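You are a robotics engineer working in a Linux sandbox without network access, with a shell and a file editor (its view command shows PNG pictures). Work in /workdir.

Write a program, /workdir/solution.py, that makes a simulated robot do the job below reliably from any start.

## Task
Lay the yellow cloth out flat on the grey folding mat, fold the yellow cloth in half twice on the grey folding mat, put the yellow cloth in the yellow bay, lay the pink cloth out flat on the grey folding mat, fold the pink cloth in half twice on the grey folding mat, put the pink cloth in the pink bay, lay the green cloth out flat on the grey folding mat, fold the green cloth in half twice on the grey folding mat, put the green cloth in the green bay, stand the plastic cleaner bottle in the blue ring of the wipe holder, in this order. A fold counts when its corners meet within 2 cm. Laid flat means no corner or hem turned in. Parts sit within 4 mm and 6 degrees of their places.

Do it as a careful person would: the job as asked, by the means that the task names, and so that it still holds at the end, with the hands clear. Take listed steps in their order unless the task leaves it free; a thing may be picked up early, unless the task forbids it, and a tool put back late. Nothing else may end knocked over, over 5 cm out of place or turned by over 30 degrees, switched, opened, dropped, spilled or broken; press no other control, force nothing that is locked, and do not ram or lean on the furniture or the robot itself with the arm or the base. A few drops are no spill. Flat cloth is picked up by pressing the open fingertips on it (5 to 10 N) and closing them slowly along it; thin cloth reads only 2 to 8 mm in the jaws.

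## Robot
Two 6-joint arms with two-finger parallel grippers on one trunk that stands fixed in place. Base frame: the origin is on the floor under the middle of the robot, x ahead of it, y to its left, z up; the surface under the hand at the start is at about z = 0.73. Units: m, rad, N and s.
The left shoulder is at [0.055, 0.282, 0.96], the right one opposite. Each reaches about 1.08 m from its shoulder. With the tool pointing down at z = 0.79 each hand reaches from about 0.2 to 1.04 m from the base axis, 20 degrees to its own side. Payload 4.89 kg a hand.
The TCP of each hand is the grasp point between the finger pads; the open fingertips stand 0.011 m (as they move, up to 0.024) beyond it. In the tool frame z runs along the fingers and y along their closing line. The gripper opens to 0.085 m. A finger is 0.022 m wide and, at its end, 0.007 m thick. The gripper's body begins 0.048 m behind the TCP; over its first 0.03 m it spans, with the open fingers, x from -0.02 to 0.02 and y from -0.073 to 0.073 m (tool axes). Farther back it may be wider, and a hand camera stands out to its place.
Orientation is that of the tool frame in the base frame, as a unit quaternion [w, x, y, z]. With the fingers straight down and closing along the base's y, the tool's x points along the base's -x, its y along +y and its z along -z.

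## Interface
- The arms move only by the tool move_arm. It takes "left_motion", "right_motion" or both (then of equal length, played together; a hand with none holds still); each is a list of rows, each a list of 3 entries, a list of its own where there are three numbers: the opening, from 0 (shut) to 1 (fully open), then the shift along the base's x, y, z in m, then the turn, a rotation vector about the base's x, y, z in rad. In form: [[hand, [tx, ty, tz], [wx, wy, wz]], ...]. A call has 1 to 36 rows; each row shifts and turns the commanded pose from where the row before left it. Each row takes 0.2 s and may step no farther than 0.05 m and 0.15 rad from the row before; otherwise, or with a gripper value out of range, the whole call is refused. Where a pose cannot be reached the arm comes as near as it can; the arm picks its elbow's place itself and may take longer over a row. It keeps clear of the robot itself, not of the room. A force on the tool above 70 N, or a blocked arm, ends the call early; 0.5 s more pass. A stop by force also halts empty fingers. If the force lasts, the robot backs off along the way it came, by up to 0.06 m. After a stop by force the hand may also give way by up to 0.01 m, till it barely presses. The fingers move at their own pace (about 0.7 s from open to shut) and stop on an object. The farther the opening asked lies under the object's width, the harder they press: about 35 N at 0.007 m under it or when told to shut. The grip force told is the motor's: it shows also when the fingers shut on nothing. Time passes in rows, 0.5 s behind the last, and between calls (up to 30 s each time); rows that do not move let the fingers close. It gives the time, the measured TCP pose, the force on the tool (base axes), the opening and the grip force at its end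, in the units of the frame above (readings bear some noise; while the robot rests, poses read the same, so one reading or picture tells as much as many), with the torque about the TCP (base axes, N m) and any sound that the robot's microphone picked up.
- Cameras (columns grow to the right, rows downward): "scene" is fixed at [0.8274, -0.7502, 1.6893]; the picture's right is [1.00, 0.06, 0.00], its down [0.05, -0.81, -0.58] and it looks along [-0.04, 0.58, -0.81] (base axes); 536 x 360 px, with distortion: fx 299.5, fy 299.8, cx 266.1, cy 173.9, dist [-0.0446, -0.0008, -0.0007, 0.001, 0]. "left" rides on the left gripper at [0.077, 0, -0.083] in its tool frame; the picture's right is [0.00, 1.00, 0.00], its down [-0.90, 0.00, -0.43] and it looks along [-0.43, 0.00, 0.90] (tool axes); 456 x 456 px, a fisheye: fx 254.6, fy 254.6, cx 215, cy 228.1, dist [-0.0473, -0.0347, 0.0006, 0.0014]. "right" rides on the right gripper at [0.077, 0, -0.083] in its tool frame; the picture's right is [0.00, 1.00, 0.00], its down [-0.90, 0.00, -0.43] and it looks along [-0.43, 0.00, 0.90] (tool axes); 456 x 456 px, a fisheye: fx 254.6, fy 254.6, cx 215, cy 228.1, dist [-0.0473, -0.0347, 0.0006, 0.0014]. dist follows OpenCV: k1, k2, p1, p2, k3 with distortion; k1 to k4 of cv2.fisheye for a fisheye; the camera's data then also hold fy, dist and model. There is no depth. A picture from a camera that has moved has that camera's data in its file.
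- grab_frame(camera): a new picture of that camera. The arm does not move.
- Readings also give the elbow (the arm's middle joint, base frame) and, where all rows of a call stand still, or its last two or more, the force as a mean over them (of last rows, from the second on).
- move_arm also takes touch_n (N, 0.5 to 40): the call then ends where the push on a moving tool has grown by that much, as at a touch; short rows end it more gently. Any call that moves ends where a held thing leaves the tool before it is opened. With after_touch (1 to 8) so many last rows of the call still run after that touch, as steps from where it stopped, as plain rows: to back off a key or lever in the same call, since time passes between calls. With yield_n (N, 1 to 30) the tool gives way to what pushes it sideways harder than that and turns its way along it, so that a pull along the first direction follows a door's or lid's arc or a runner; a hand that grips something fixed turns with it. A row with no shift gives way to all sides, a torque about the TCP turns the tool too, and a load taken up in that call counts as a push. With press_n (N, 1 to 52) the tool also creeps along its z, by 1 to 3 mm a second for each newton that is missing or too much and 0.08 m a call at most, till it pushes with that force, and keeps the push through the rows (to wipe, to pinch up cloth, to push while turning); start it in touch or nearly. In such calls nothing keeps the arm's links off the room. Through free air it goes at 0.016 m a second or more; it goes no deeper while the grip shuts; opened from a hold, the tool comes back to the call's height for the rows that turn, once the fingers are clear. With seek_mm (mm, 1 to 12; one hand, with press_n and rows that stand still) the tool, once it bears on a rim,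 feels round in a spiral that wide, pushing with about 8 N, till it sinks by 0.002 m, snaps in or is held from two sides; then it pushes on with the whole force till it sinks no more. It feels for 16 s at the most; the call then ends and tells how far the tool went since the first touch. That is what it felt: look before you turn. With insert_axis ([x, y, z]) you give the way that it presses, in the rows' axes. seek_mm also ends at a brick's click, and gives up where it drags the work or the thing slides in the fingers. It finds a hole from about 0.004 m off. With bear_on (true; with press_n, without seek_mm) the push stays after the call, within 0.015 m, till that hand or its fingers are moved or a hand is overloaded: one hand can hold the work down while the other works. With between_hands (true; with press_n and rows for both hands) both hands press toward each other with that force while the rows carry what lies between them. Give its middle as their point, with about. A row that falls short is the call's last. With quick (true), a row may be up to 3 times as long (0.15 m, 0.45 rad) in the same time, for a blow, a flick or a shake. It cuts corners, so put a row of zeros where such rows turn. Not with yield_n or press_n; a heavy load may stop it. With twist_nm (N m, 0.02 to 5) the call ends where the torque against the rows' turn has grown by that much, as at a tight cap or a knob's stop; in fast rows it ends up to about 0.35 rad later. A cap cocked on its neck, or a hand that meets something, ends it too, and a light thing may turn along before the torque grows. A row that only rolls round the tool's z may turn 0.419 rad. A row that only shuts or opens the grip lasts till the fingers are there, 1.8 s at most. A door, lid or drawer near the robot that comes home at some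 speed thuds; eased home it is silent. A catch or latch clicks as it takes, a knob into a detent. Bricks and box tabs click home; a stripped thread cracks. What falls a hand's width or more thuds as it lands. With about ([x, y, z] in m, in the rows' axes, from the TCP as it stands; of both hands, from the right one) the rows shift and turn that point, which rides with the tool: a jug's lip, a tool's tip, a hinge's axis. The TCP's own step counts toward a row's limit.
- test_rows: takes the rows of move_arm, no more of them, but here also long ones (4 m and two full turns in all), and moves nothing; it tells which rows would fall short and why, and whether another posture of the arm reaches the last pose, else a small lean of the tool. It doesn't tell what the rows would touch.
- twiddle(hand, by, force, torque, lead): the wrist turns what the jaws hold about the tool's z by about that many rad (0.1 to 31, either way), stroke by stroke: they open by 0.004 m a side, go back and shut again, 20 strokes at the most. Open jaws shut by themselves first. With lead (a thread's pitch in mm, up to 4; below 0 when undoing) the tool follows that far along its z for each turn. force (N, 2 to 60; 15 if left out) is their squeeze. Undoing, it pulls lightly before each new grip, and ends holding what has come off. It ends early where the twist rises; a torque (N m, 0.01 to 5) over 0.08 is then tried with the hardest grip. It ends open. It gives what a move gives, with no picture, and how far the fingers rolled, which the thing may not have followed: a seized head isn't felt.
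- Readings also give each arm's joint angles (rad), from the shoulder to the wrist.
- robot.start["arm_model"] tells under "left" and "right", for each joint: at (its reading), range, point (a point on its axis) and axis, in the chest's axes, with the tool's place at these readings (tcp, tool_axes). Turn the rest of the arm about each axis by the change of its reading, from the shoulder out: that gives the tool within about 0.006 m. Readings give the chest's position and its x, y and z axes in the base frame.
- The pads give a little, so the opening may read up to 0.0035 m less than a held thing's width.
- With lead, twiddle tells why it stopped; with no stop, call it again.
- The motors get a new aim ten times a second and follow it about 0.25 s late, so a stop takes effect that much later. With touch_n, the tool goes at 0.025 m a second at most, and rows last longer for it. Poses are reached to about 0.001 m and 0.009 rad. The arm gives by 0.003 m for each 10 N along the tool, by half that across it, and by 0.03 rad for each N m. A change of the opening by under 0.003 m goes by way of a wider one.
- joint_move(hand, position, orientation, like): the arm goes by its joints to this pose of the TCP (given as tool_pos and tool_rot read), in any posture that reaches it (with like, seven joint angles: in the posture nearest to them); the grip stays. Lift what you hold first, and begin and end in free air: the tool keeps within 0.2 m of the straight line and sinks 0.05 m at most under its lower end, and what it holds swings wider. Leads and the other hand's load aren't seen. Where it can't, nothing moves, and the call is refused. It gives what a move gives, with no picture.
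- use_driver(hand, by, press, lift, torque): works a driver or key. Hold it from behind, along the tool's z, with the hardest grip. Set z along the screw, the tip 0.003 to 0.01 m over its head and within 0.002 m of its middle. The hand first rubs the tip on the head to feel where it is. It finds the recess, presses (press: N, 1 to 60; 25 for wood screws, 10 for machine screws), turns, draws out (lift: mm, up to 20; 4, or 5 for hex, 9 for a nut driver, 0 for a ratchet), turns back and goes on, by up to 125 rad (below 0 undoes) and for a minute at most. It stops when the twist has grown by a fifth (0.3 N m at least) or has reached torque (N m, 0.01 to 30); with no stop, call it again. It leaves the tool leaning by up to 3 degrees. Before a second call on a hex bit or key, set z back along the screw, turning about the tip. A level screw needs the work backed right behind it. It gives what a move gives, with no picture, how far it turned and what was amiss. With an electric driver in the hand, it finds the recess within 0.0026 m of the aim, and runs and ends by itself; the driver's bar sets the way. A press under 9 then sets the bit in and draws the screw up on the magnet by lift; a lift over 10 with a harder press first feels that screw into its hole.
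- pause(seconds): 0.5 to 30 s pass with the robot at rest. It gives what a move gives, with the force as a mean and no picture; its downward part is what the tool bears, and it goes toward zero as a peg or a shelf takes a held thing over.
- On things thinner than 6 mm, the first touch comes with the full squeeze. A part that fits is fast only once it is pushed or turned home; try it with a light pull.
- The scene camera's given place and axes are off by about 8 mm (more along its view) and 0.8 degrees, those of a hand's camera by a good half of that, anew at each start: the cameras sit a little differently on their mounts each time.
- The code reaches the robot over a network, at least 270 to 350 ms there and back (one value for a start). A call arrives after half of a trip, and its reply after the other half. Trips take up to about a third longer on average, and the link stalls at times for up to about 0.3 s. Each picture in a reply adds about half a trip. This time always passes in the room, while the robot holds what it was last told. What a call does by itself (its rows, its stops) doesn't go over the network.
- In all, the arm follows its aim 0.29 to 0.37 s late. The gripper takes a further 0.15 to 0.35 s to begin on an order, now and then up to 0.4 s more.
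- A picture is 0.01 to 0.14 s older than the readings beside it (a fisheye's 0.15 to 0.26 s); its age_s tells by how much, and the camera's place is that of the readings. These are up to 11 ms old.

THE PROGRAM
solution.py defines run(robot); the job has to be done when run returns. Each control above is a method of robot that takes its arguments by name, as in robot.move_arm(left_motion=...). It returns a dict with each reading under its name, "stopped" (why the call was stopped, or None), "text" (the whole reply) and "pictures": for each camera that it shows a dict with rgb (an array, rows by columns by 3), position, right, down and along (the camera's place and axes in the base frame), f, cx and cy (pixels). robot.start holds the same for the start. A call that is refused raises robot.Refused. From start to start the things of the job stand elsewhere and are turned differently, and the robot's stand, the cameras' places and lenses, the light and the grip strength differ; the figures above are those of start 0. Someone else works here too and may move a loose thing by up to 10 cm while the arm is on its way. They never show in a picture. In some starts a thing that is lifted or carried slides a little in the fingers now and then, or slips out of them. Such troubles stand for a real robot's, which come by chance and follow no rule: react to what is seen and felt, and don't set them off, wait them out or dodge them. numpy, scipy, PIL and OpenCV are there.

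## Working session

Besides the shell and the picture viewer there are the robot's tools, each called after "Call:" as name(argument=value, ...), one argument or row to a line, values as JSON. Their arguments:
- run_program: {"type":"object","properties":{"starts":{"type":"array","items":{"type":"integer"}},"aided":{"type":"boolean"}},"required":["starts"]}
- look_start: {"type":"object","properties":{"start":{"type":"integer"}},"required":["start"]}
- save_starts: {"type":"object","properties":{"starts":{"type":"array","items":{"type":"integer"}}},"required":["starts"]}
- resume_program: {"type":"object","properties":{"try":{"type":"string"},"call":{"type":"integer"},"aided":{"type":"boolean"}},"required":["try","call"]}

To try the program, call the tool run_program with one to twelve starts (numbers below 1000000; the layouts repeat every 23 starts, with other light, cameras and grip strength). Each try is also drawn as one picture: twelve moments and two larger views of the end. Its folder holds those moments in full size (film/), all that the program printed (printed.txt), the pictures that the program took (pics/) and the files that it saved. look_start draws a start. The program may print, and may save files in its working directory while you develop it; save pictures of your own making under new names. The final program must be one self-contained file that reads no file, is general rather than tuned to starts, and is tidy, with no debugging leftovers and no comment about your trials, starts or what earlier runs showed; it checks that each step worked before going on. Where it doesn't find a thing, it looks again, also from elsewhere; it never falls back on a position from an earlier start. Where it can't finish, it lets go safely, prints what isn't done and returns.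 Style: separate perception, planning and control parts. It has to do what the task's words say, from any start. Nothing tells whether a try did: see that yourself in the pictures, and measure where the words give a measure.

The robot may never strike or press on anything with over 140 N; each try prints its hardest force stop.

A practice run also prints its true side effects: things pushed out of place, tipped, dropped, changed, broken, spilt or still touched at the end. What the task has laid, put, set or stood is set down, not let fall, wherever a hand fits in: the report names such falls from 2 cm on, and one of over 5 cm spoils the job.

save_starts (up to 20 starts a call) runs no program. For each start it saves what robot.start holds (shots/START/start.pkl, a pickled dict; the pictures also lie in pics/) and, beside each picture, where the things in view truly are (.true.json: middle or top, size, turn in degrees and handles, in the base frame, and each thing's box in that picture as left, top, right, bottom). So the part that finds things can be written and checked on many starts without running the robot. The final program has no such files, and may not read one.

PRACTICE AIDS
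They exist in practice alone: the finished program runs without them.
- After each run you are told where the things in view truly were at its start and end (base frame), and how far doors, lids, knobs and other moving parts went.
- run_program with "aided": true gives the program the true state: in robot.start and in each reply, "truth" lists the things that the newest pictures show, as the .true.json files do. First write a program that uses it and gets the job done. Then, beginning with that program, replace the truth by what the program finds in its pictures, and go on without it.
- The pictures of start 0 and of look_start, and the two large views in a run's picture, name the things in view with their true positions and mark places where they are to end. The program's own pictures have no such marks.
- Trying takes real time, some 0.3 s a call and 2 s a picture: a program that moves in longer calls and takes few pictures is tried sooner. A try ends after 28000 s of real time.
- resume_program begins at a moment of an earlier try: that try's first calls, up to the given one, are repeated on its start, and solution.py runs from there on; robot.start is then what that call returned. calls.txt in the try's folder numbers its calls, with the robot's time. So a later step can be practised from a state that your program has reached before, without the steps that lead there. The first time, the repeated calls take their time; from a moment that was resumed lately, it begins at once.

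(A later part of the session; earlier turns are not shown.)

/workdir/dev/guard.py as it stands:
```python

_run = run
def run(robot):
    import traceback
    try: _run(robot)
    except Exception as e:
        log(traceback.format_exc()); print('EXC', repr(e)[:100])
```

```bash
cd /workdir && sed -n 331,620p src/2_perception.py; cat dev/x16.py
```

```text
    @property
    def skew(self):
        return np.abs((self.normals * np.roll(self.normals, 1, 0)).sum(1)).max()


def fit_quad(outline):
    box = cv2.boxPoints(cv2.minAreaRect((outline * 1000).astype(np.float32))).astype(float) / 1000
    quad = Quad(box if area_of(box) > 0 else box[::-1], np.zeros(4), 0.0)
    for _ in range(2):
        lines = []
        nearest = (outline @ quad.normals.T - (quad.middles * quad.normals).sum(1)).argmax(1)
        for k in range(4):
            along = (outline - quad.middles[k]) @ perp(quad.normals[k])
            points = outline[(nearest == k) & (np.abs(along) < 0.42 * quad.sides[k])]
            lines.append(fit_line(points) if len(points) > 20 else (quad.middles[k], perp(quad.normals[k])))
        quad.corners = np.array([meet(lines[k - 1], lines[k]) for k in range(4)])
    quad.gaps = norm(outline[:, None] - quad.corners).min(0)
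    quad.stray = np.abs((outline @ quad.normals.T - (quad.middles * quad.normals).sum(1)).max(1)).max()
    return quad


@dataclass
class Cloth:
    """A cloth as seen from above."""
    outline: np.ndarray
    tips: list
    shade: np.ndarray       # the shadow beside each point of the outline: hardly any where a hem lies flat
    others: np.ndarray      # points of the other cloths nearby

    def __post_init__(self):
        self.area = area_of(self.outline)
        moments = cv2.moments((self.outline * 1000).astype(np.float32))
        self.centre = np.array([moments["m10"], moments["m01"]]) / moments["m00"] / 1000
        self.quad = fit_quad(self.outline)
        for corner in self.hem_crossings():
            if not any(tip.cornerness > 0.6 and norm(tip.xy - corner.xy) < 0.012 for tip in self.tips):
                self.tips = [tip for tip in self.tips if norm(tip.xy - corner.xy) > 0.035] + [corner]

    def hem_crossings(self):
        """The points where two long straight hems would meet squarely, though the corner itself may be ragged."""
        corners = self.quad.corners
        for k, corner in enumerate(corners):
            legs = unit(corners[[k - 1, k - 3]] - corner)
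            probes = corner + np.linspace(0.04, 0.13, 8)[:, None, None] * legs
            stray = norm(probes[..., None, :] - self.outline).min(-1).max()
            if self.quad.gaps[k] < 0.022 and stray < 0.006 and abs(legs[0] @ legs[1]) < 0.28:
                yield Tip(corner, legs, np.arccos(legs[0] @ legs[1]), 0.03)

    def index(self, xy):
        return int(norm(self.outline - xy).argmin())

    def is_blunt(self, corner):
        """Whether the outline turns too gently near this corner for its tip to lie out flat."""
        return outline_turns(self.outline, 11).take(self.index(corner) + np.arange(-20, 21), mode="wrap").max() < 0.95

    def border_point(self, xy):
        return self.outline[self.index(xy)]

    def border(self, a, b):
        """The numbers of the outline's points from a to b, the shorter way round."""
        first, count = self.index(a), len(self.outline)
        span = (self.index(b) - first + count // 2) % count - count // 2
        return (first + np.arange(0, span + np.sign(span + 0.5), np.sign(span + 0.5)).astype(int)) % count

    def run(self, tip, way):
        """The outline from a tip on (way: 1 or -1), as far as it goes without a bend."""
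        points = self.outline[(self.index(tip.xy) + way * np.arange(int(1000 * CLOTH_SIDE))) % len(self.outline)]
        course = bearing(points[14:] - points[:-14])[3:]
        bends = np.abs(wrap(course - course[6])) > 0.33
        return points[:10 + np.argmax(np.r_[bends, True])]

    def room(self, xy):
        """How far a point is from the other cloths."""
        return norm(self.others - xy).min() if len(self.others) else 1.0


def edge_shade(views, outline, z):
    """How much darker the surface is right beside each point of an outline than a little farther out."""
    along = unit(np.roll(outline, -4, 0) - np.roll(outline, 4, 0))
    out = np.c_[along[:, 1], -along[:, 0]]
    xy = outline[:, None] + np.arange(0.001, 0.018, 0.001)[:, None] * out[:, None]
    shades, facing = [], []
    for view in views:
        level = sample(view.rgb.max(2).astype(np.float32), view.project(np.dstack([xy, np.full(xy.shape[:2], z)])))
        level = cv2.GaussianBlur(level, (1, 13), 0, sigmaY=3)
        shades.append(1 - level[:, :6].min(1) / np.maximum(level[:, 11:].mean(1), 1))
        facing.append(((view.place[:2] - outline) * out).sum(1))
    return np.clip(np.where(facing[0] > facing[1], *shades), 0, 0.4)


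def cloth_mask(top, colour, grid, bay):
    """Where a top view has this colour, less the narrow frame of the bay that has it too."""
    mask = cv2.morphologyEx(colour_mask(top, colour), cv2.MORPH_CLOSE, np.ones((3, 3)))
    away = np.ones(grid.shape, np.uint8)
    grid.fill(away, bay, 0, HOLDER_WALL)
    if (mask > away).any():
        width = int(1.7 * BAY_FRAME / grid.step) | 1
        away |= cv2.morphologyEx(mask, cv2.MORPH_OPEN, np.ones((width, width)))
    return mask & away


def find_cloth(views, colour, grid, z, bays):
    """The cloth of this colour in two views."""
    tops = [balanced(grid.warp(view, z + CLOTH_THICKNESS)) for view in views]
    masks = [cloth_mask(top, colour, grid, bays[colour]) for top in tops]
    both = outline_of(masks[0] & masks[1], grid)
    if both is None:
        return None
    tips = pair_tips(views, [find_tips(outline_of(mask, grid)) for mask in masks], z + CLOTH_THICKNESS)
    for tip in find_tips(both):
        if all(norm(tip.xy - known.xy) > 0.015 for known in tips):
            tips.append(replace(tip, straight=0.5 * tip.straight, height=0.01))
    others = np.zeros((0, 2))
    for other in set(CLOTHS) - {colour}:
        mask = colour_mask(np.ascontiguousarray(tops[0][::4, ::4]), other)
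        points = grid.xy(4 * np.argwhere(cv2.morphologyEx(mask, cv2.MORPH_OPEN, np.ones((3, 3))))[:, ::-1])
        others = np.vstack([others, points[bays[other].outside(points) > HOLDER_WALL]])
    return Cloth(both, tips, edge_shade(views, both, z), others)


def spot_cloth(views, colour, bay):
    """The middle of the largest patch of this colour on the table in any of the views."""
    grid = Grid(TABLE_MIDDLE, TABLE_HALF, 0.004)
    patches = []
    for view in views:
        mask = cloth_mask(balanced(grid.warp(view, TABLE_Z + 0.01)), colour, grid, bay)
        patches += blobs(cv2.morphologyEx(mask, cv2.MORPH_OPEN, np.ones((5, 5))))[:1]
    patch = max(patches, key=cv2.contourArea, default=None)
    if patch is None or cv2.contourArea(patch) * grid.step ** 2 < 0.003:
        return None
    return grid.xy(patch[:, 0].mean(0))


def cover_behind(view, colour, xy):
    """The share of a whole cloth that lies on the table behind this point of its front edge."""
    grid = Grid(xy + [CLOTH_SIDE / 2, 0], np.array([0.5, 0.72]) * CLOTH_SIDE, 0.002)
    return colour_mask(balanced(grid.warp(view, MAT_Z)), colour).sum() * (grid.step / CLOTH_SIDE) ** 2


def is_flat(cloth):
    """Whether all four hems lie out straight at their full length."""
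    quad = cloth.quad
    return (quad.sides.min() > CLOTH_SIDE - 0.012 and quad.sides.max() < 1.1 * CLOTH_SIDE and quad.skew < 0.08
            and quad.gaps.max() < 0.008 and quad.stray < 0.009 and not any(map(cloth.is_blunt, quad.corners)))


def find_flaw(cloth):
    """Where an outline falls most short of the whole square: by how much, at which point, and the normals there."""
    def square(x):
        return Square(x[:2], x[2], CLOTH_SIDE, MAT_Z)

    guess = [*cloth.quad.centre, bearing(cloth.quad.normals[0])]
    whole = square(least_squares(lambda x: square(x).outside(cloth.outline[::8]), guess, loss="cauchy", f_scale=0.0015).x)
    flaws = []
    for normal, share in product(whole.normals(), (*np.linspace(-0.7, 0.7, 9), 1.0)):
        xy = whole.centre + CLOTH_SIDE / 2 * (normal + share * perp(normal))
        depth = norm(cloth.outline - xy).min()
        if share == 1:
            flaws.append((max(depth, 0.011 * cloth.is_blunt(xy)), xy, [normal, perp(normal)]))
        else:
            flaws.append((depth, xy, [normal]))
    return max(flaws, key=lambda flaw: flaw[0])


def is_halved(cloth):
    """Whether the outline is that of the cloth folded once, with its layers on each other."""
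    quad = cloth.quad
    excess = np.roll(quad.sides, -quad.sides.argmin()) - CLOTH_SIDE / np.array([2, 1, 2, 1])
    return (np.abs(excess).max() < 0.014 and excess[::2].max() < 0.0095 and quad.skew < 0.15
            and quad.gaps.max() < 0.014 and quad.stray < 0.011)


def is_quartered(cloth, crease, loose):
    """Whether the outline is that of the cloth folded twice, with its layers on each other.

    The last crease lies toward crease and the corners toward loose; across from them it may be round.
    """
    quad = cloth.quad
    depth, width = (np.ptp(cloth.outline @ normal) - CLOTH_SIDE / 2
                    for normal in np.roll(quad.normals, -np.argmax(quad.normals @ crease), 0)[:2])
    gaps = np.delete(quad.gaps, np.argmin(quad.corners @ loose))
    log('QUART', depth, width, gaps, cloth.area / (CLOTH_SIDE / 2) ** 2, quad.skew)  #DBG
    return (-0.008 < depth < 0.014 and -0.008 < width < 0.017 and gaps.max() < 0.014 and quad.skew < 0.17
            and cloth.area > 0.9 * (CLOTH_SIDE / 2) ** 2)


def is_stowed(views, colour, bay):
    """Whether a folded cloth covers the middle of its bay and keeps within the walls."""
    grid = Grid(bay.centre, bay.side / 2 + 0.04, 0.001)
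    masks = [colour_mask(balanced(grid.warp(view, bay.z + 0.004)), colour) for view in views]
    middle, within = np.zeros((2, *grid.shape), np.uint8)
    grid.fill(middle, bay, 1, -BAY_FRAME - 0.003)
    grid.fill(within, bay, 1, 0.004)
    covered, beyond = (masks[0] & masks[1] & middle).sum(), ((masks[0] & masks[1]) > within).sum()
    log('STOWED', covered * grid.step ** 2 / (CLOTH_SIDE / 2) ** 2, beyond * grid.step ** 2)  #DBG
    return covered * grid.step ** 2 > 0.86 * (CLOTH_SIDE / 2) ** 2 and beyond * grid.step ** 2 < 0.0002


# ---------------------------------------------------------------- the holder and the bottle

def find_bay(view, colour):
    """The square that a frame of this colour marks on the holder's floor."""
    grid = Grid(TABLE_MIDDLE, TABLE_HALF, 0.0015)
    mask = colour_mask(balanced(grid.warp(view, HOLDER_FLOOR_Z)), colour)
    count, labels, boxes, _ = cv2.connectedComponentsWithStats(1 - mask, connectivity=4)
    for label in range(1, count):
        if 0.008 < boxes[label, cv2.CC_STAT_AREA] * grid.step ** 2 < 0.04:
            outline = outline_of((labels == label).astype(np.uint8), grid)
            quad = fit_quad(outline)
            if np.ptp(quad.sides) < 0.012 and quad.skew < 0.1 and quad.stray < 0.008:
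                yaw = np.angle(np.exp(4j * bearing(quad.normals)).sum()) / 4
                return Square(quad.centre, yaw, quad.sides.mean() + 2 * BAY_FRAME, HOLDER_FLOOR_Z)
    return None


def coloured_blobs(view, colour):
    mask = colour_mask(balanced(view.rgb), colour)
    return [contour for contour in blobs(mask) if cv2.contourArea(contour) > 12]


@dataclass
class Ring:
    centre: np.ndarray
    radius: float           # outside
    top: float


def find_ring(views, near):
    """Fits an upright cylinder to the blue patch near a point, as all the views show it."""
    borders = []
    for view in views:
        for contour in coloured_blobs(view, "blue"):
            pixels = contour[:, 0].astype(float)
            xy = view.on_plane(pixels, HOLDER_FLOOR_Z + 0.02)
            if 0.002 < abs(area_of(xy)) < 0.012 and norm(xy.mean(0) - near) < 0.3:
                borders.append((view, pixels + 0.5 * unit(pixels - pixels.mean(0)), xy.mean(0)))
                break
    if not borders:
        return None
    feet = np.vstack([view.on_plane(pixels, HOLDER_FLOOR_Z) for view, pixels, _ in borders])
    slopes = np.vstack([view.on_plane(pixels, HOLDER_FLOOR_Z + 1) for view, pixels, _ in borders]) - feet

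    def misfit(x):
        rise = np.clip(((x[:2] - feet) * slopes).sum(1) / (slopes ** 2).sum(1), 0, x[3])
        return norm(feet + rise[:, None] * slopes - x[:2]) - x[2]

    fit = least_squares(misfit, [*borders[0][2], 0.035, 0.03], loss="soft_l1", f_scale=0.001)
    return Ring(fit.x[:2], fit.x[2], HOLDER_FLOOR_Z + fit.x[3]) if np.median(np.abs(fit.fun)) < 0.003 else None


def cap_sights(view):
    """The ray to each orange patch, and the angle that the patch spans."""
    for contour in coloured_blobs(view, "orange")[:8]:
        moments = cv2.moments(contour)
        middle = np.array([moments["m10"], moments["m01"]]) / moments["m00"]
        yield view.rays(middle)[0], np.sqrt(moments["m00"] + len(contour) / 2) / view.focal[0]


def shows_cap(view, cap):
    """Whether the bottle's cap is still at this point."""
    distance = norm(cap - view.place)
    log('SHOWS', [(round(norm(view.place + distance * ray - cap), 4), round(width * distance, 4)) for ray, width in cap_sights(view)])  #DBG
    return any(norm(view.place + distance * ray - cap) < 0.01 and 0.018 < width * distance < 0.034
               for ray, width in cap_sights(view))


def find_cap(views):
    """The middle of the bottle's orange cap, from the two views that place it best."""
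    sights = [(view, *sight) for view in views for sight in cap_sights(view)]
    best, least = None, np.inf
    for pair in combinations(sights, 2):
        (a, ray_a, _), (b, ray_b, _) = pair
        parallax = norm(np.cross(ray_a, ray_b))
        if a is b or parallax < 0.2:
            continue
        point, miss = triangulate([a.place, b.place], [ray_a, ray_b])
        widths = [width * (point - view.place) @ ray for view, ray, width in pair]
        on_table = (np.abs(point[:2] - TABLE_MIDDLE) < TABLE_HALF).all() and -0.01 < point[2] - TABLE_Z < 0.22
        if on_table and miss < 0.015 and 0.016 < min(widths) and max(widths) < 0.04:
            doubt = (miss + 0.004 * sum(norm(point - view.place) for view in (a, b))) / parallax
            if doubt < least:
                best, least = point, doubt
    return best

_job = run
def run(robot):
    k = int(round(robot.start['pictures']['scene']['f'] * 100))
    rng = np.random.default_rng(k + 3); t0 = time.time()
    def vary():
        OPT.update(hem='L', bite=float(rng.choice([0.034, 0.034, 0.046])))
        log('MODE', {k: v for k, v in OPT.items() if not callable(v)})
    def cap(folds):
        if time.time() - t0 > 6600 and folds is None: raise KeyboardInterrupt
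    OPT.update(vary=vary, cap=cap)
    try: _job(robot)
    except KeyboardInterrupt: print('time cap')
```

```bash
cd /workdir && cat dev/x15.py; cat dev/ba.py; cat dev/lib.py; ls; cat dev/build.py
```

```text
def scoop(pose, out, step):
    still, floor = pose.tip - pose.gap / 2 * at(out, 0), pose.tip[2] - finger_dip(pose)
    for gap in np.linspace(pose.gap, 0, 9)[1:]:
        lean = min(step / (gap + 0.007), 0.4)
        new = Pose(pose.pos, pose.yaw, gap, -lean * out)
        yield new.moved(at(still[:2] + gap / 2 * np.cos(lean) * out, floor + finger_dip(new)) - new.tip)

VAR = dict(A=dict(bite=.034), B=dict(bite=.034, step=.003), C=dict(bite=.018, step=.003), D=dict(bite=.05, step=.003),
           E=dict(bite=.034, step=.003, first=True), F=dict(across=True), G=dict(bite=.034, step=.002, press=22.0), H=dict(bite=.026, step=.005))
def practice(job, cloth, crease, middle, name, stroke):
    plan, arms, v = job.plan, job.arms, VAR[name]
    q = cloth.quad; side = np.argmax(q.normals @ crease)
    if v.get('first'): side = max(((side + 1) % 4, (side - 1) % 4), key=lambda k: q.normals[k] @ (middle - q.centre))
    out = q.normals[side]; edge = cloth.border_point(q.middles[side])
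    if v.get('across'):
        grip = Grip(edge - 0.0155 * out, out, out, -0.002 * out, lean=-0.3 * out, firm=True); reachout = 0.058
    else:
        bite = v['bite']; gap = max(bite + 0.008, 0.03); reachout = 0.064 - 0.4 * bite
        lean = v['step'] / (gap + 0.007) if 'step' in v else 0.06
        grip = Grip(edge + (gap / 2 - bite) * out, perp(out), out, -0.004 * out, gap, lean=-lean * out, drift=-gap / 2 * out, firm=True)
        if 'step' in v: OPT['scoop'] = lambda pose: scoop(pose, out, v['step'])
    OPT['press'] = v.get('press', 9.0)
    way = plan.mat.normals()[2]; track = lay_track(0.1, 0.062, 0.01)
    park = plan.park
    try:
        for dy in (0.16, 0.19, 0.22):
            view = reaching('left', at(plan.mat.centre - 0.04 * way + [0, dy], TABLE_Z + 0.07), -np.pi / 2, OPEN, np.array([0, -0.7]))
            plan.park = lambda hand: view if hand == 'left' else park(hand)
            go = plan.carry(arms.poses, {'right': grip}, plan.mat.centre + reachout * way, way, [(track[0][0], 0.17), *track], plan.mat.z, tilt=0.4)
            if go: break
        plan.park = park
        if not go: raise Setback('no practice plan')
        log('PRACTICE', arms.tag, name, stroke, out, way)
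        tag = arms.tag
        def shot(kind, hands): arms.tag = kind + tag; [arms.look(h) for h in hands]; arms.tag = tag
        job.pinch(go); shot('s1', HANDS)
    finally:
        plan.park = park; OPT.pop('scoop', 0); OPT.pop('press')
    arms.move(*go.lift, {}, {}, hands=['right'], stride=0.035); shot('s2', ['left'])
    arms.move(*go.lay, hands=['right'], stride=0.035); shot('s3', ['left'])
    if stroke:
        pose = arms.poses['right']; flat = replace(pose, lean=LEVEL); flat = flat.moved(at(pose.tip, plan.mat.z + 0.005) - flat.tip)
        g = 0.044 if v.get('across') else v['bite'] + 0.008; mid = LEVEL if v.get('across') else -g / 2 * way
        arms.move({'right': flat}, hands=['right'])
        arms.move({}, {}, *[{'right': flat.moved(at(s * mid, 0) + (tip_length(0) - tip_length(s * g)) * flat.axis, s * g)} for s in (0.25, 0.4, 0.55, 0.7, 0.85, 1)], {}, {},
                  hands=['right'], press_n=6)
        p = arms.poses['right']; job.go(plan.watch(), [{'right': p.moved(0.01 * UP)}, {'right': p.moved(0.08 * UP)}])
    else:
        job.release(['right'])
    turn = wrap(bearing(way) - bearing(out))
    return turned(crease, turn), plan.mat.centre + turned(middle - q.centre, turn)

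_job, _folds = run, Job.folds_of
def run(robot):
    k = int(round(robot.start['pictures']['scene']['f'] * 100))
    rng = np.random.default_rng(k + 3); t0 = time.time(); order = []
    def vary():
        OPT.update(hem='L', slow=0.035, pin=bool(rng.random() < 0.7), peel=float(rng.choice([0.02, 0.024, 0.028])))
        log('MODE', {k: v for k, v in OPT.items() if not callable(v)})
    def cap(folds):
        if time.time() - t0 > 2500 and folds is None: raise KeyboardInterrupt
    def folds_of(job, cloth, progress):
        folds = _folds(job, cloth, progress)
        if folds == 2:
            base, colour = job.arms.tag, {c[0]: c for c in CLOTHS}[job.arms.tag[0]]; OPT['peek'] = False
            for n in range(1, 7):
                if time.time() - t0 > 2900: raise KeyboardInterrupt
                if not order: order.extend(rng.permutation(list(VAR)))
                job.arms.tag = '%sx%d' % (base, n)
                progress.crease, progress.middle = practice(job, cloth, progress.crease, progress.middle, str(order.pop()), bool(rng.random() < 0.4))
                cloth.__dict__.update(job.see(colour).__dict__); job.closeup(cloth.quad.centre)
                if not 0.7 < cloth.area / 0.128 ** 2 < 1.35: break
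            job.arms.tag = base
        return folds
    Job.folds_of = folds_of
    OPT.update(vary=vary, cap=cap)
    try: _job(robot)
    except KeyboardInterrupt: print('time cap')
"""python3 dev/ba.py RUN S COLS lo hi: stows, before (turned so that the crease is on the right) and after"""
exec(open('/workdir/dev/lib.py').read())
run=sys.argv[1]; S=int(sys.argv[2]); ims=[];lab=[]
def sharp(g,a=1.0): g=g.astype(np.float32); return np.clip(g+a*(g-cv2.GaussianBlur(g,(0,0),4)),0,255).astype(np.uint8)
for f in sorted(glob.glob(f'/workdir/runs/{run}_start*/f*_cbay*.pkl'))[int(sys.argv[4]):int(sys.argv[5])]:
    tag=f.split('cbay')[1][:-4]; k=f.split('start')[1].split('/')[0]; T=logtext(run,k)
    m=re.search(rf'SEE {tag} area \S+ centre (\[.*?\])',T); c=np.array(eval(m.group(1))); seg=T[m.end():T.index('cbay'+tag)]
    g=eval(re.search(r'chosen ST (.*)',seg).group(1))['right']; out=np.array(g[0])-c
    v=load(files(run,k,'c'+tag)[-1]); o=perp(heading(g[1])); o=o*np.sign(o@out); u=np.linspace(-0.1,0.1,S)
    xy=c+u[None,:,None]*o-u[:,None,None]*perp(o)
    ims+=[sharp(sample(v.rgb,v.project(np.dstack([xy,np.full((S,S),0.737)])))[...,::-1]), sharp(ortho(load(f),Grid(HOLD['ypg'.index(tag[0])].centre,0.1,0.2/S),0.739))]
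    mode=re.findall(r'MODE (.*)',T[:m.start()])
    lab+=[k+' '+tag+' '+str({a:b for a,b in eval(mode[-1]).items() if a in sys.argv[6:]}.values())[12:-1] if mode else k+' '+tag,' '.join('%.1f'%(1000*list(eval(x).values())[0]) for x in re.findall(r'PINCH (.*)',seg))+(' prop' if 'PROPPED' in seg else '')]
save(ims,int(sys.argv[3]),lab)
import sys,glob,os,re
sys.path.insert(0,'/workdir/dev'); from montage import montage
os.chdir('/tmp')
exec(''.join(open(f).read() for f in sorted(glob.glob('/workdir/src/[1-3]_*.py'))))
def log(*a): pass
MAT=Square(np.array([0.795,-0.055]),0,0.33,0.733); HOLD=[Square(np.array(c),0,0.166,0.735) for c in ([0.903,-0.335],[0.725,-0.335],[0.725,-0.513])]
def load(f):
    d=pickle.load(open(f,'rb')); return View(os.path.basename(f).split('_')[1],d['pic'],d['mount'])
def files(run,k,tag='*'): return sorted(glob.glob(f'/workdir/runs/{run}_start{k}/f[0-9]*_{tag}.pkl'))
def logtext(run,k): return open(f'/workdir/runs/{run}_start{k}/log.txt').read()
def ortho(v,D,z=0.734): return np.ascontiguousarray(D.warp(v,z).astype(np.uint8)[...,::-1])
def save(ims,cols,lab): cv2.imwrite('/workdir/view/m.png',montage(ims,cols,lab))
dev
pics
runs
shots
solution.py
src
start0
view
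"""python3 dev/build.py [experiment.py | final] -> solution.py"""
import sys, glob, re
src = ''.join(open(f).read() for f in sorted(glob.glob('/workdir/src/[1-9]_*.py')))
arg = sys.argv[1] if len(sys.argv) > 1 else ''
if arg == 'final':
    src = ''.join(l for l in src.splitlines(True) if not l.rstrip().endswith('#DBG'))
    src = src.replace('#FINAL', '')
    assert 'OPT' not in src and 'log(' not in src.replace('np.log(', '')
else:
    src += (open(arg).read() if arg else '') + open('/workdir/dev/guard.py').read()
open('/workdir/solution.py', 'w').write(src); print(len(src.splitlines()), 'lines')
```

```bash
cd /workdir && python3 dev/ba.py 016 300 6 0 12 bite
```

```text
(no output)
```

View /workdir/view/m.png

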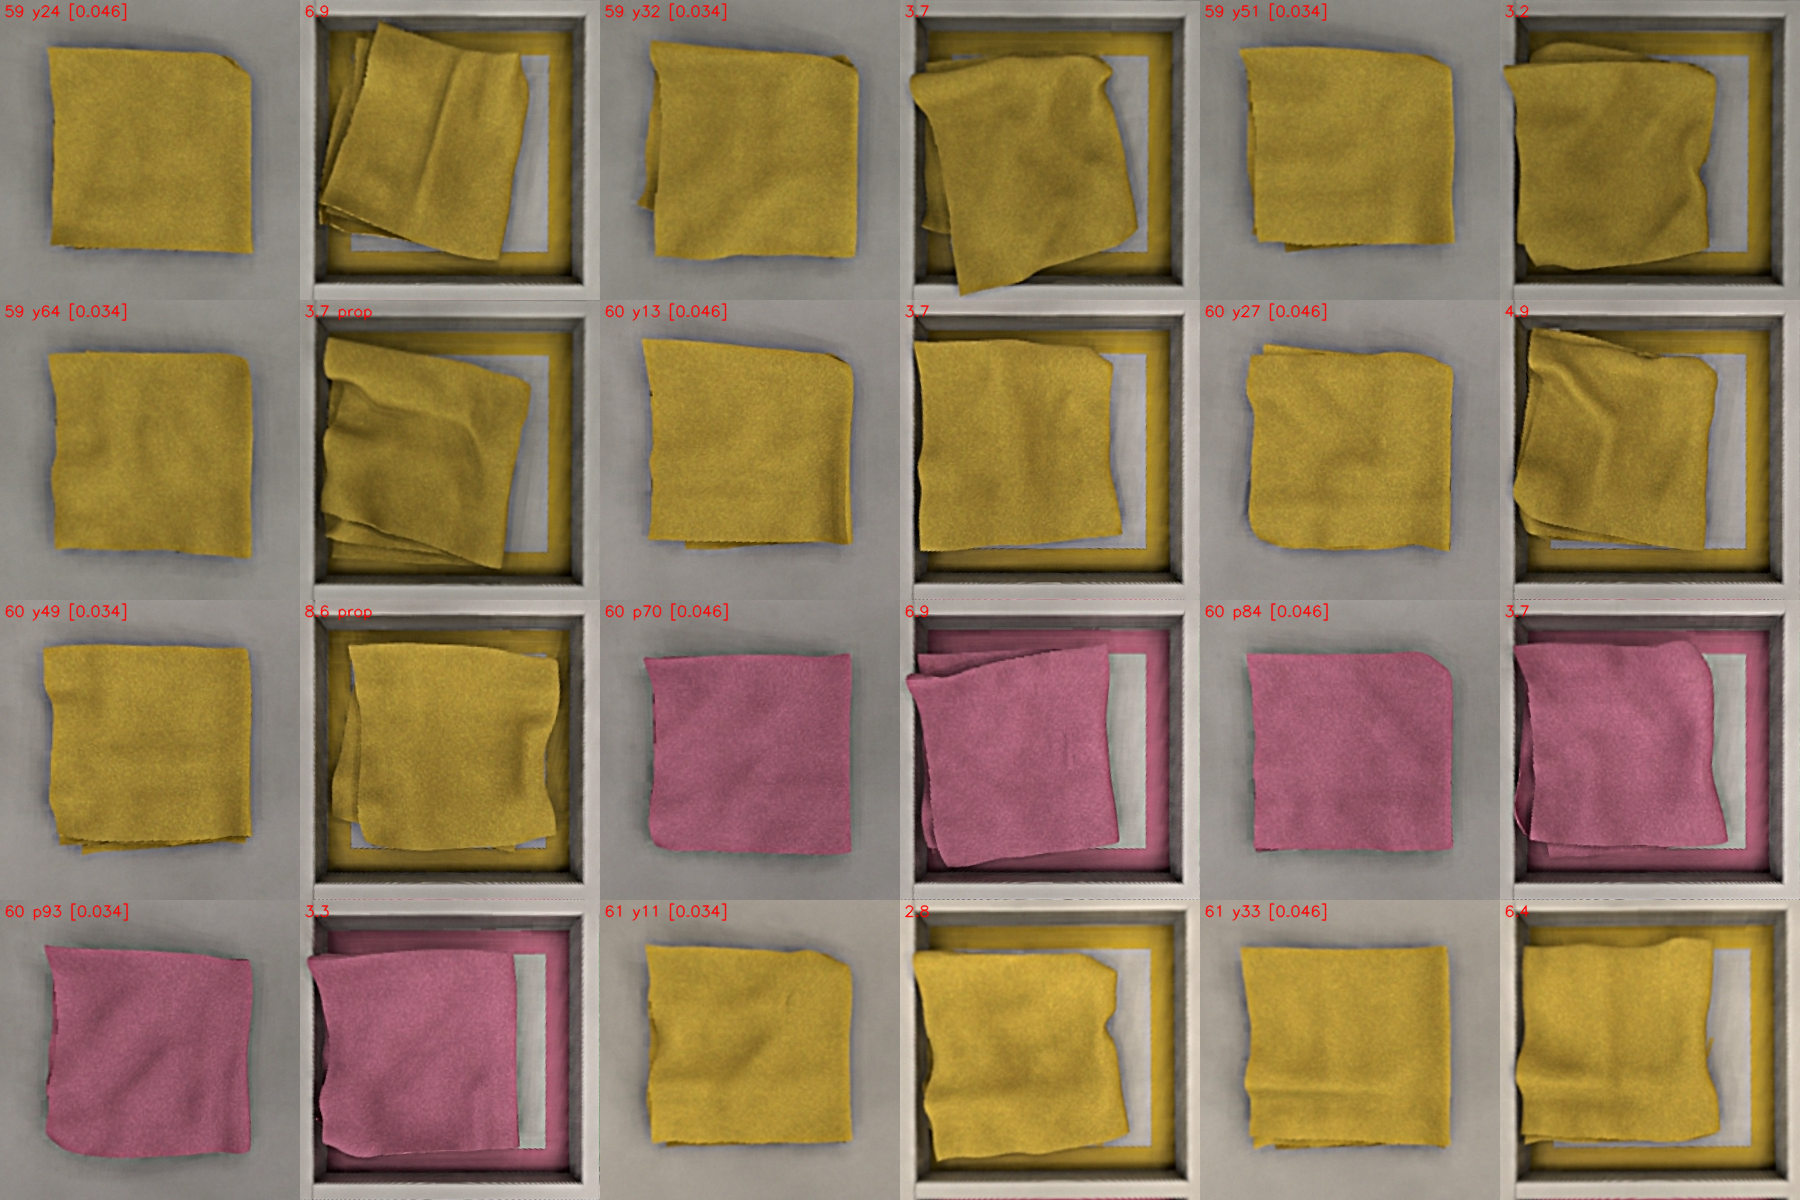

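```bash
cd /workdir && cat dev/ed.py dev/guard.py dev/mock.py; cp -r src src_016
```

```text
def sub(path, a, b):
    s=open(path).read(); assert s.count(a)==1,(path,a[:80],s.count(a)); open(path,'w').write(s.replace(a,b))
K='/workdir/src/1_common.py'; P='/workdir/src/2_perception.py'; L='/workdir/src/3_planning.py'; C='/workdir/src/4_control.py'

_run = run
def run(robot):
    import traceback
    try: _run(robot)
    except Exception as e:
        log(traceback.format_exc()); print('EXC', repr(e)[:100])
"""Kinematic stand-in for the robot: checks row limits and reach, draws a flat world. For smoke tests only."""
import sys, os, pickle, json, runpy, tempfile, shutil
import numpy as np, cv2
from scipy.spatial.transform import Rotation as R
B=runpy.run_path('/workdir/dev/base.py')
class Refused(Exception): pass
COL={'pink':(190,100,130),'green':(60,140,80),'yellow':(190,160,40)}
sq=lambda c,h:np.array(c)+np.array(h)*np.array([[1,1],[1,-1],[-1,-1],[-1,1]])
BAY={'yellow':[0.903,-0.335],'pink':[0.725,-0.335],'green':[0.725,-0.513]}
PILE={'yellow':[0.74,0.22],'pink':[0.97,0.2],'green':[0.814,0.395]}
KITE=np.array([[0.745,-0.2],[0.82,0.06],[0.75,0.14],[0.68,0.07]])
def rot(P,a):
    c=P.mean(0); return c+(P-c)@np.array([[np.cos(a),np.sin(a)],[-np.sin(a),np.cos(a)]])
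SEQ=[None,KITE,np.array([[0.88,-0.18],[0.85,0.06],[0.72,0.12],[0.63,-0.1]]),sq([0.687,-0.055],[0.098,0.128]),sq([0.785,-0.055],0.128),rot(sq([0.783,-0.055],[0.065,0.128]),0.9),sq([0.775,-0.055],0.065),"bay"]
class Mock:
    Refused=Refused
    def __init__(s,k=0):
        s.start=pickle.load(open(f'/workdir/shots/{k}/start.pkl','rb'))
        T={t['name']:t for t in json.load(open(f'/workdir/shots/{k}/pics/000_scene.true.json'))['things']}
        s.bottle=np.array([*T['plastic cleaner bottle']['centre'][:2],0.73]); s.inhand=None
        s.p={h:np.array(s.start[h+'_tool_pos']) for h in B['HANDS']}
        s.R={h:R.from_quat(np.roll(s.start[h+'_tool_rot'],-1)) for h in B['HANDS']}
        s.g={h:1 for h in B['HANDS']}; s.t=0; s.stage={c:0 for c in COL}; s.held=None
        s.G=B['Grid']([0.9,0],np.array([0.5,0.8]),0.001); s.draw()
    def shape(s,c):
        P=SEQ[min(s.stage[c],7)]
        return np.array(PILE[c])+0.075*np.array([[1,0.1],[0,-1],[-1,0],[0.1,1]]) if P is None else sq(BAY[c],0.062) if isinstance(P,str) else P
    def cur(s): return next((c for c in ('yellow','pink','green') if s.stage[c]<7),'green')
    def draw(s):
        w=np.full(s.G.shape+(3,),85,np.uint8)
        def poly(P,c): cv2.fillPoly(w,[np.round(s.G.px(np.array(P))).astype(np.int32)],c)
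        poly(sq([0.291,0],[0.3,0.8]),(110,105,95)); poly(sq([0.795,-0.055],0.165),(175,175,172)); poly(sq([0.814,-0.424],0.184),(200,200,200))
        for c,p in BAY.items(): poly(sq(p,0.083),COL[c]); poly(sq(p,0.068),(200,200,200))
        for c in COL: poly(s.shape(c),COL[c])
        s.w=w
    def reply(s,stopped=None,**kw):
        r=dict(stopped=stopped,text='',time_s=round(s.t,1),pictures={})
        for h in s.p:
            r[h+'_tool_pos']=s.p[h].tolist(); r[h+'_tool_rot']=np.roll(s.R[h].as_quat(),1).tolist()
            r[h+'_ft_force']=r[h+'_mean force']=[0,0,6.0 if 'press_n' in kw else 0]; r[h+'_moment']=[0,0,0]
            r[h+'_finger_gap']=max(s.g[h]*0.085,0.049 if s.inhand is not None and h=='right' else 0.003); r[h+'_finger_force']=30*(s.g[h]==0)
        return r
    def move_arm(s,left_motion=None,right_motion=None,**kw):
        M={h:m for h,m in (('left',left_motion),('right',right_motion)) if m is not None}
        assert len({len(m) for m in M.values()})==1
        json.dumps([M,kw]); n=len(next(iter(M.values()))); assert 1<=n<=36
        worst={h:1 for h in M}; near=1; stopped=None
        for i in range(n):
            for h,m in M.items():
                g,d,w=m[i]; assert 0<=g<=1 and np.linalg.norm(d)<=0.05 and np.linalg.norm(w)<=0.15,(m[i])
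                if 'touch_n' in kw and len(M)==2: d=np.array(d)*0.2; stopped='as much as was asked'
                s.p[h]=s.p[h]+d; s.R[h]=R.from_rotvec(w)*s.R[h]
                if s.inhand is not None and h=='right':
                    s.bottle=s.p[h]+s.inhand
                    if s.bottle[2]<0.735 and 'touch_n' in kw: s.p[h][2]+=0.735-s.bottle[2]; s.bottle[2]=0.735; stopped='as much as was asked'
                    if g>0.6: s.inhand=None
                elif h=='right' and g<0.55<s.g[h] and np.linalg.norm(s.p[h][:2]-s.bottle[:2])<0.02: s.inhand=s.bottle-s.p[h]
                elif g==0 and s.g[h]>0: s.held=s.cur()
                elif g>0 and s.g[h]==0 and s.held: s.stage[s.held]+=(s.stage[s.held]!=6 or s.p[h][1]<-0.23); s.held=None; s.draw()
                s.g[h]=g; worst[h]=min(worst[h],B['reach_margin'](h,s.p[h],s.R[h]))
            near=min(near,np.linalg.norm(s.p['left']-s.p['right']))
        s.t+=0.2*n+1.2
        if 'press_n' in kw and len(M)==2 and all(np.linalg.norm(np.sum([r[1] for r in m],0))>0.07 for m in M.values()):
            c=s.cur(); s.stage[c]+=1; s.draw()
        for h in M:
            if worst[h]<0.001: print('t',round(s.t,1),'REACH',h,round(worst[h],3),s.p[h].round(3))
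        if near<0.14: print('t',round(s.t,1),'NEAR',near)
        return s.reply(stopped,**kw)
    def pause(s,seconds): s.t+=seconds; return s.reply()
    def grab_frame(s,camera):
        pic=dict(s.start['pictures'][camera]); s.t+=0.5
        if camera!='scene':
            T=s.R[camera]; pic['position']=s.p[camera]+T.apply([0.077,0,-0.083]); pic['right']=T.apply([0,1,0]); pic['down']=T.apply([-0.903,0,-0.4296]); pic['along']=T.apply([-0.4296,0,0.903])
        v=B['View'](pic); H,W=pic['rgb'].shape[:2]
        m=s.G.px(v.on_plane(np.indices((H,W))[::-1].reshape(2,-1).T,0.733)).reshape(H,W,2).astype(np.float32)
        im=cv2.remap(s.w,m,None,cv2.INTER_LINEAR)
        def cyl(c,r,z0,z1,col):
            P=np.array([[c[0]+r*np.cos(a),c[1]+r*np.sin(a),z] for a in np.arange(0,6.3,0.2) for z in (z0,z1)])
            if (B['unit'](P[0]-v.place)@v.axes[2])>0.4: cv2.fillPoly(im,[cv2.convexHull(np.round(v.project(P)*8).astype(np.int32))],col,shift=3)
        cyl([0.903,-0.513],0.035,0.735,0.77,(25,85,150)); b=s.bottle; cyl(b,0.025,b[2],b[2]+0.1,(200,200,200)); cyl(b,0.0125,b[2]+0.11,b[2]+0.132,(200,50,15))
        pic['rgb']=im
        return dict(pictures={camera:pic},stopped=None,text='')
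if __name__=='__main__':
    d='/tmp/mock'; shutil.rmtree(d,ignore_errors=True); os.makedirs(d); os.chdir(d)
    m=Mock(int(sys.argv[1]))
    runpy.run_path('/workdir/solution.py')['run'](m); print('t',round(m.t),m.stage,m.bottle.round(3))
    if os.path.exists('log.txt'):
        L=open('log.txt').read()
        if 'Traceback' in L: print(L[L.index('Traceback'):])
        print(''.join(l for l in L.splitlines(True) if 'SETBACK' in l),end='')
```

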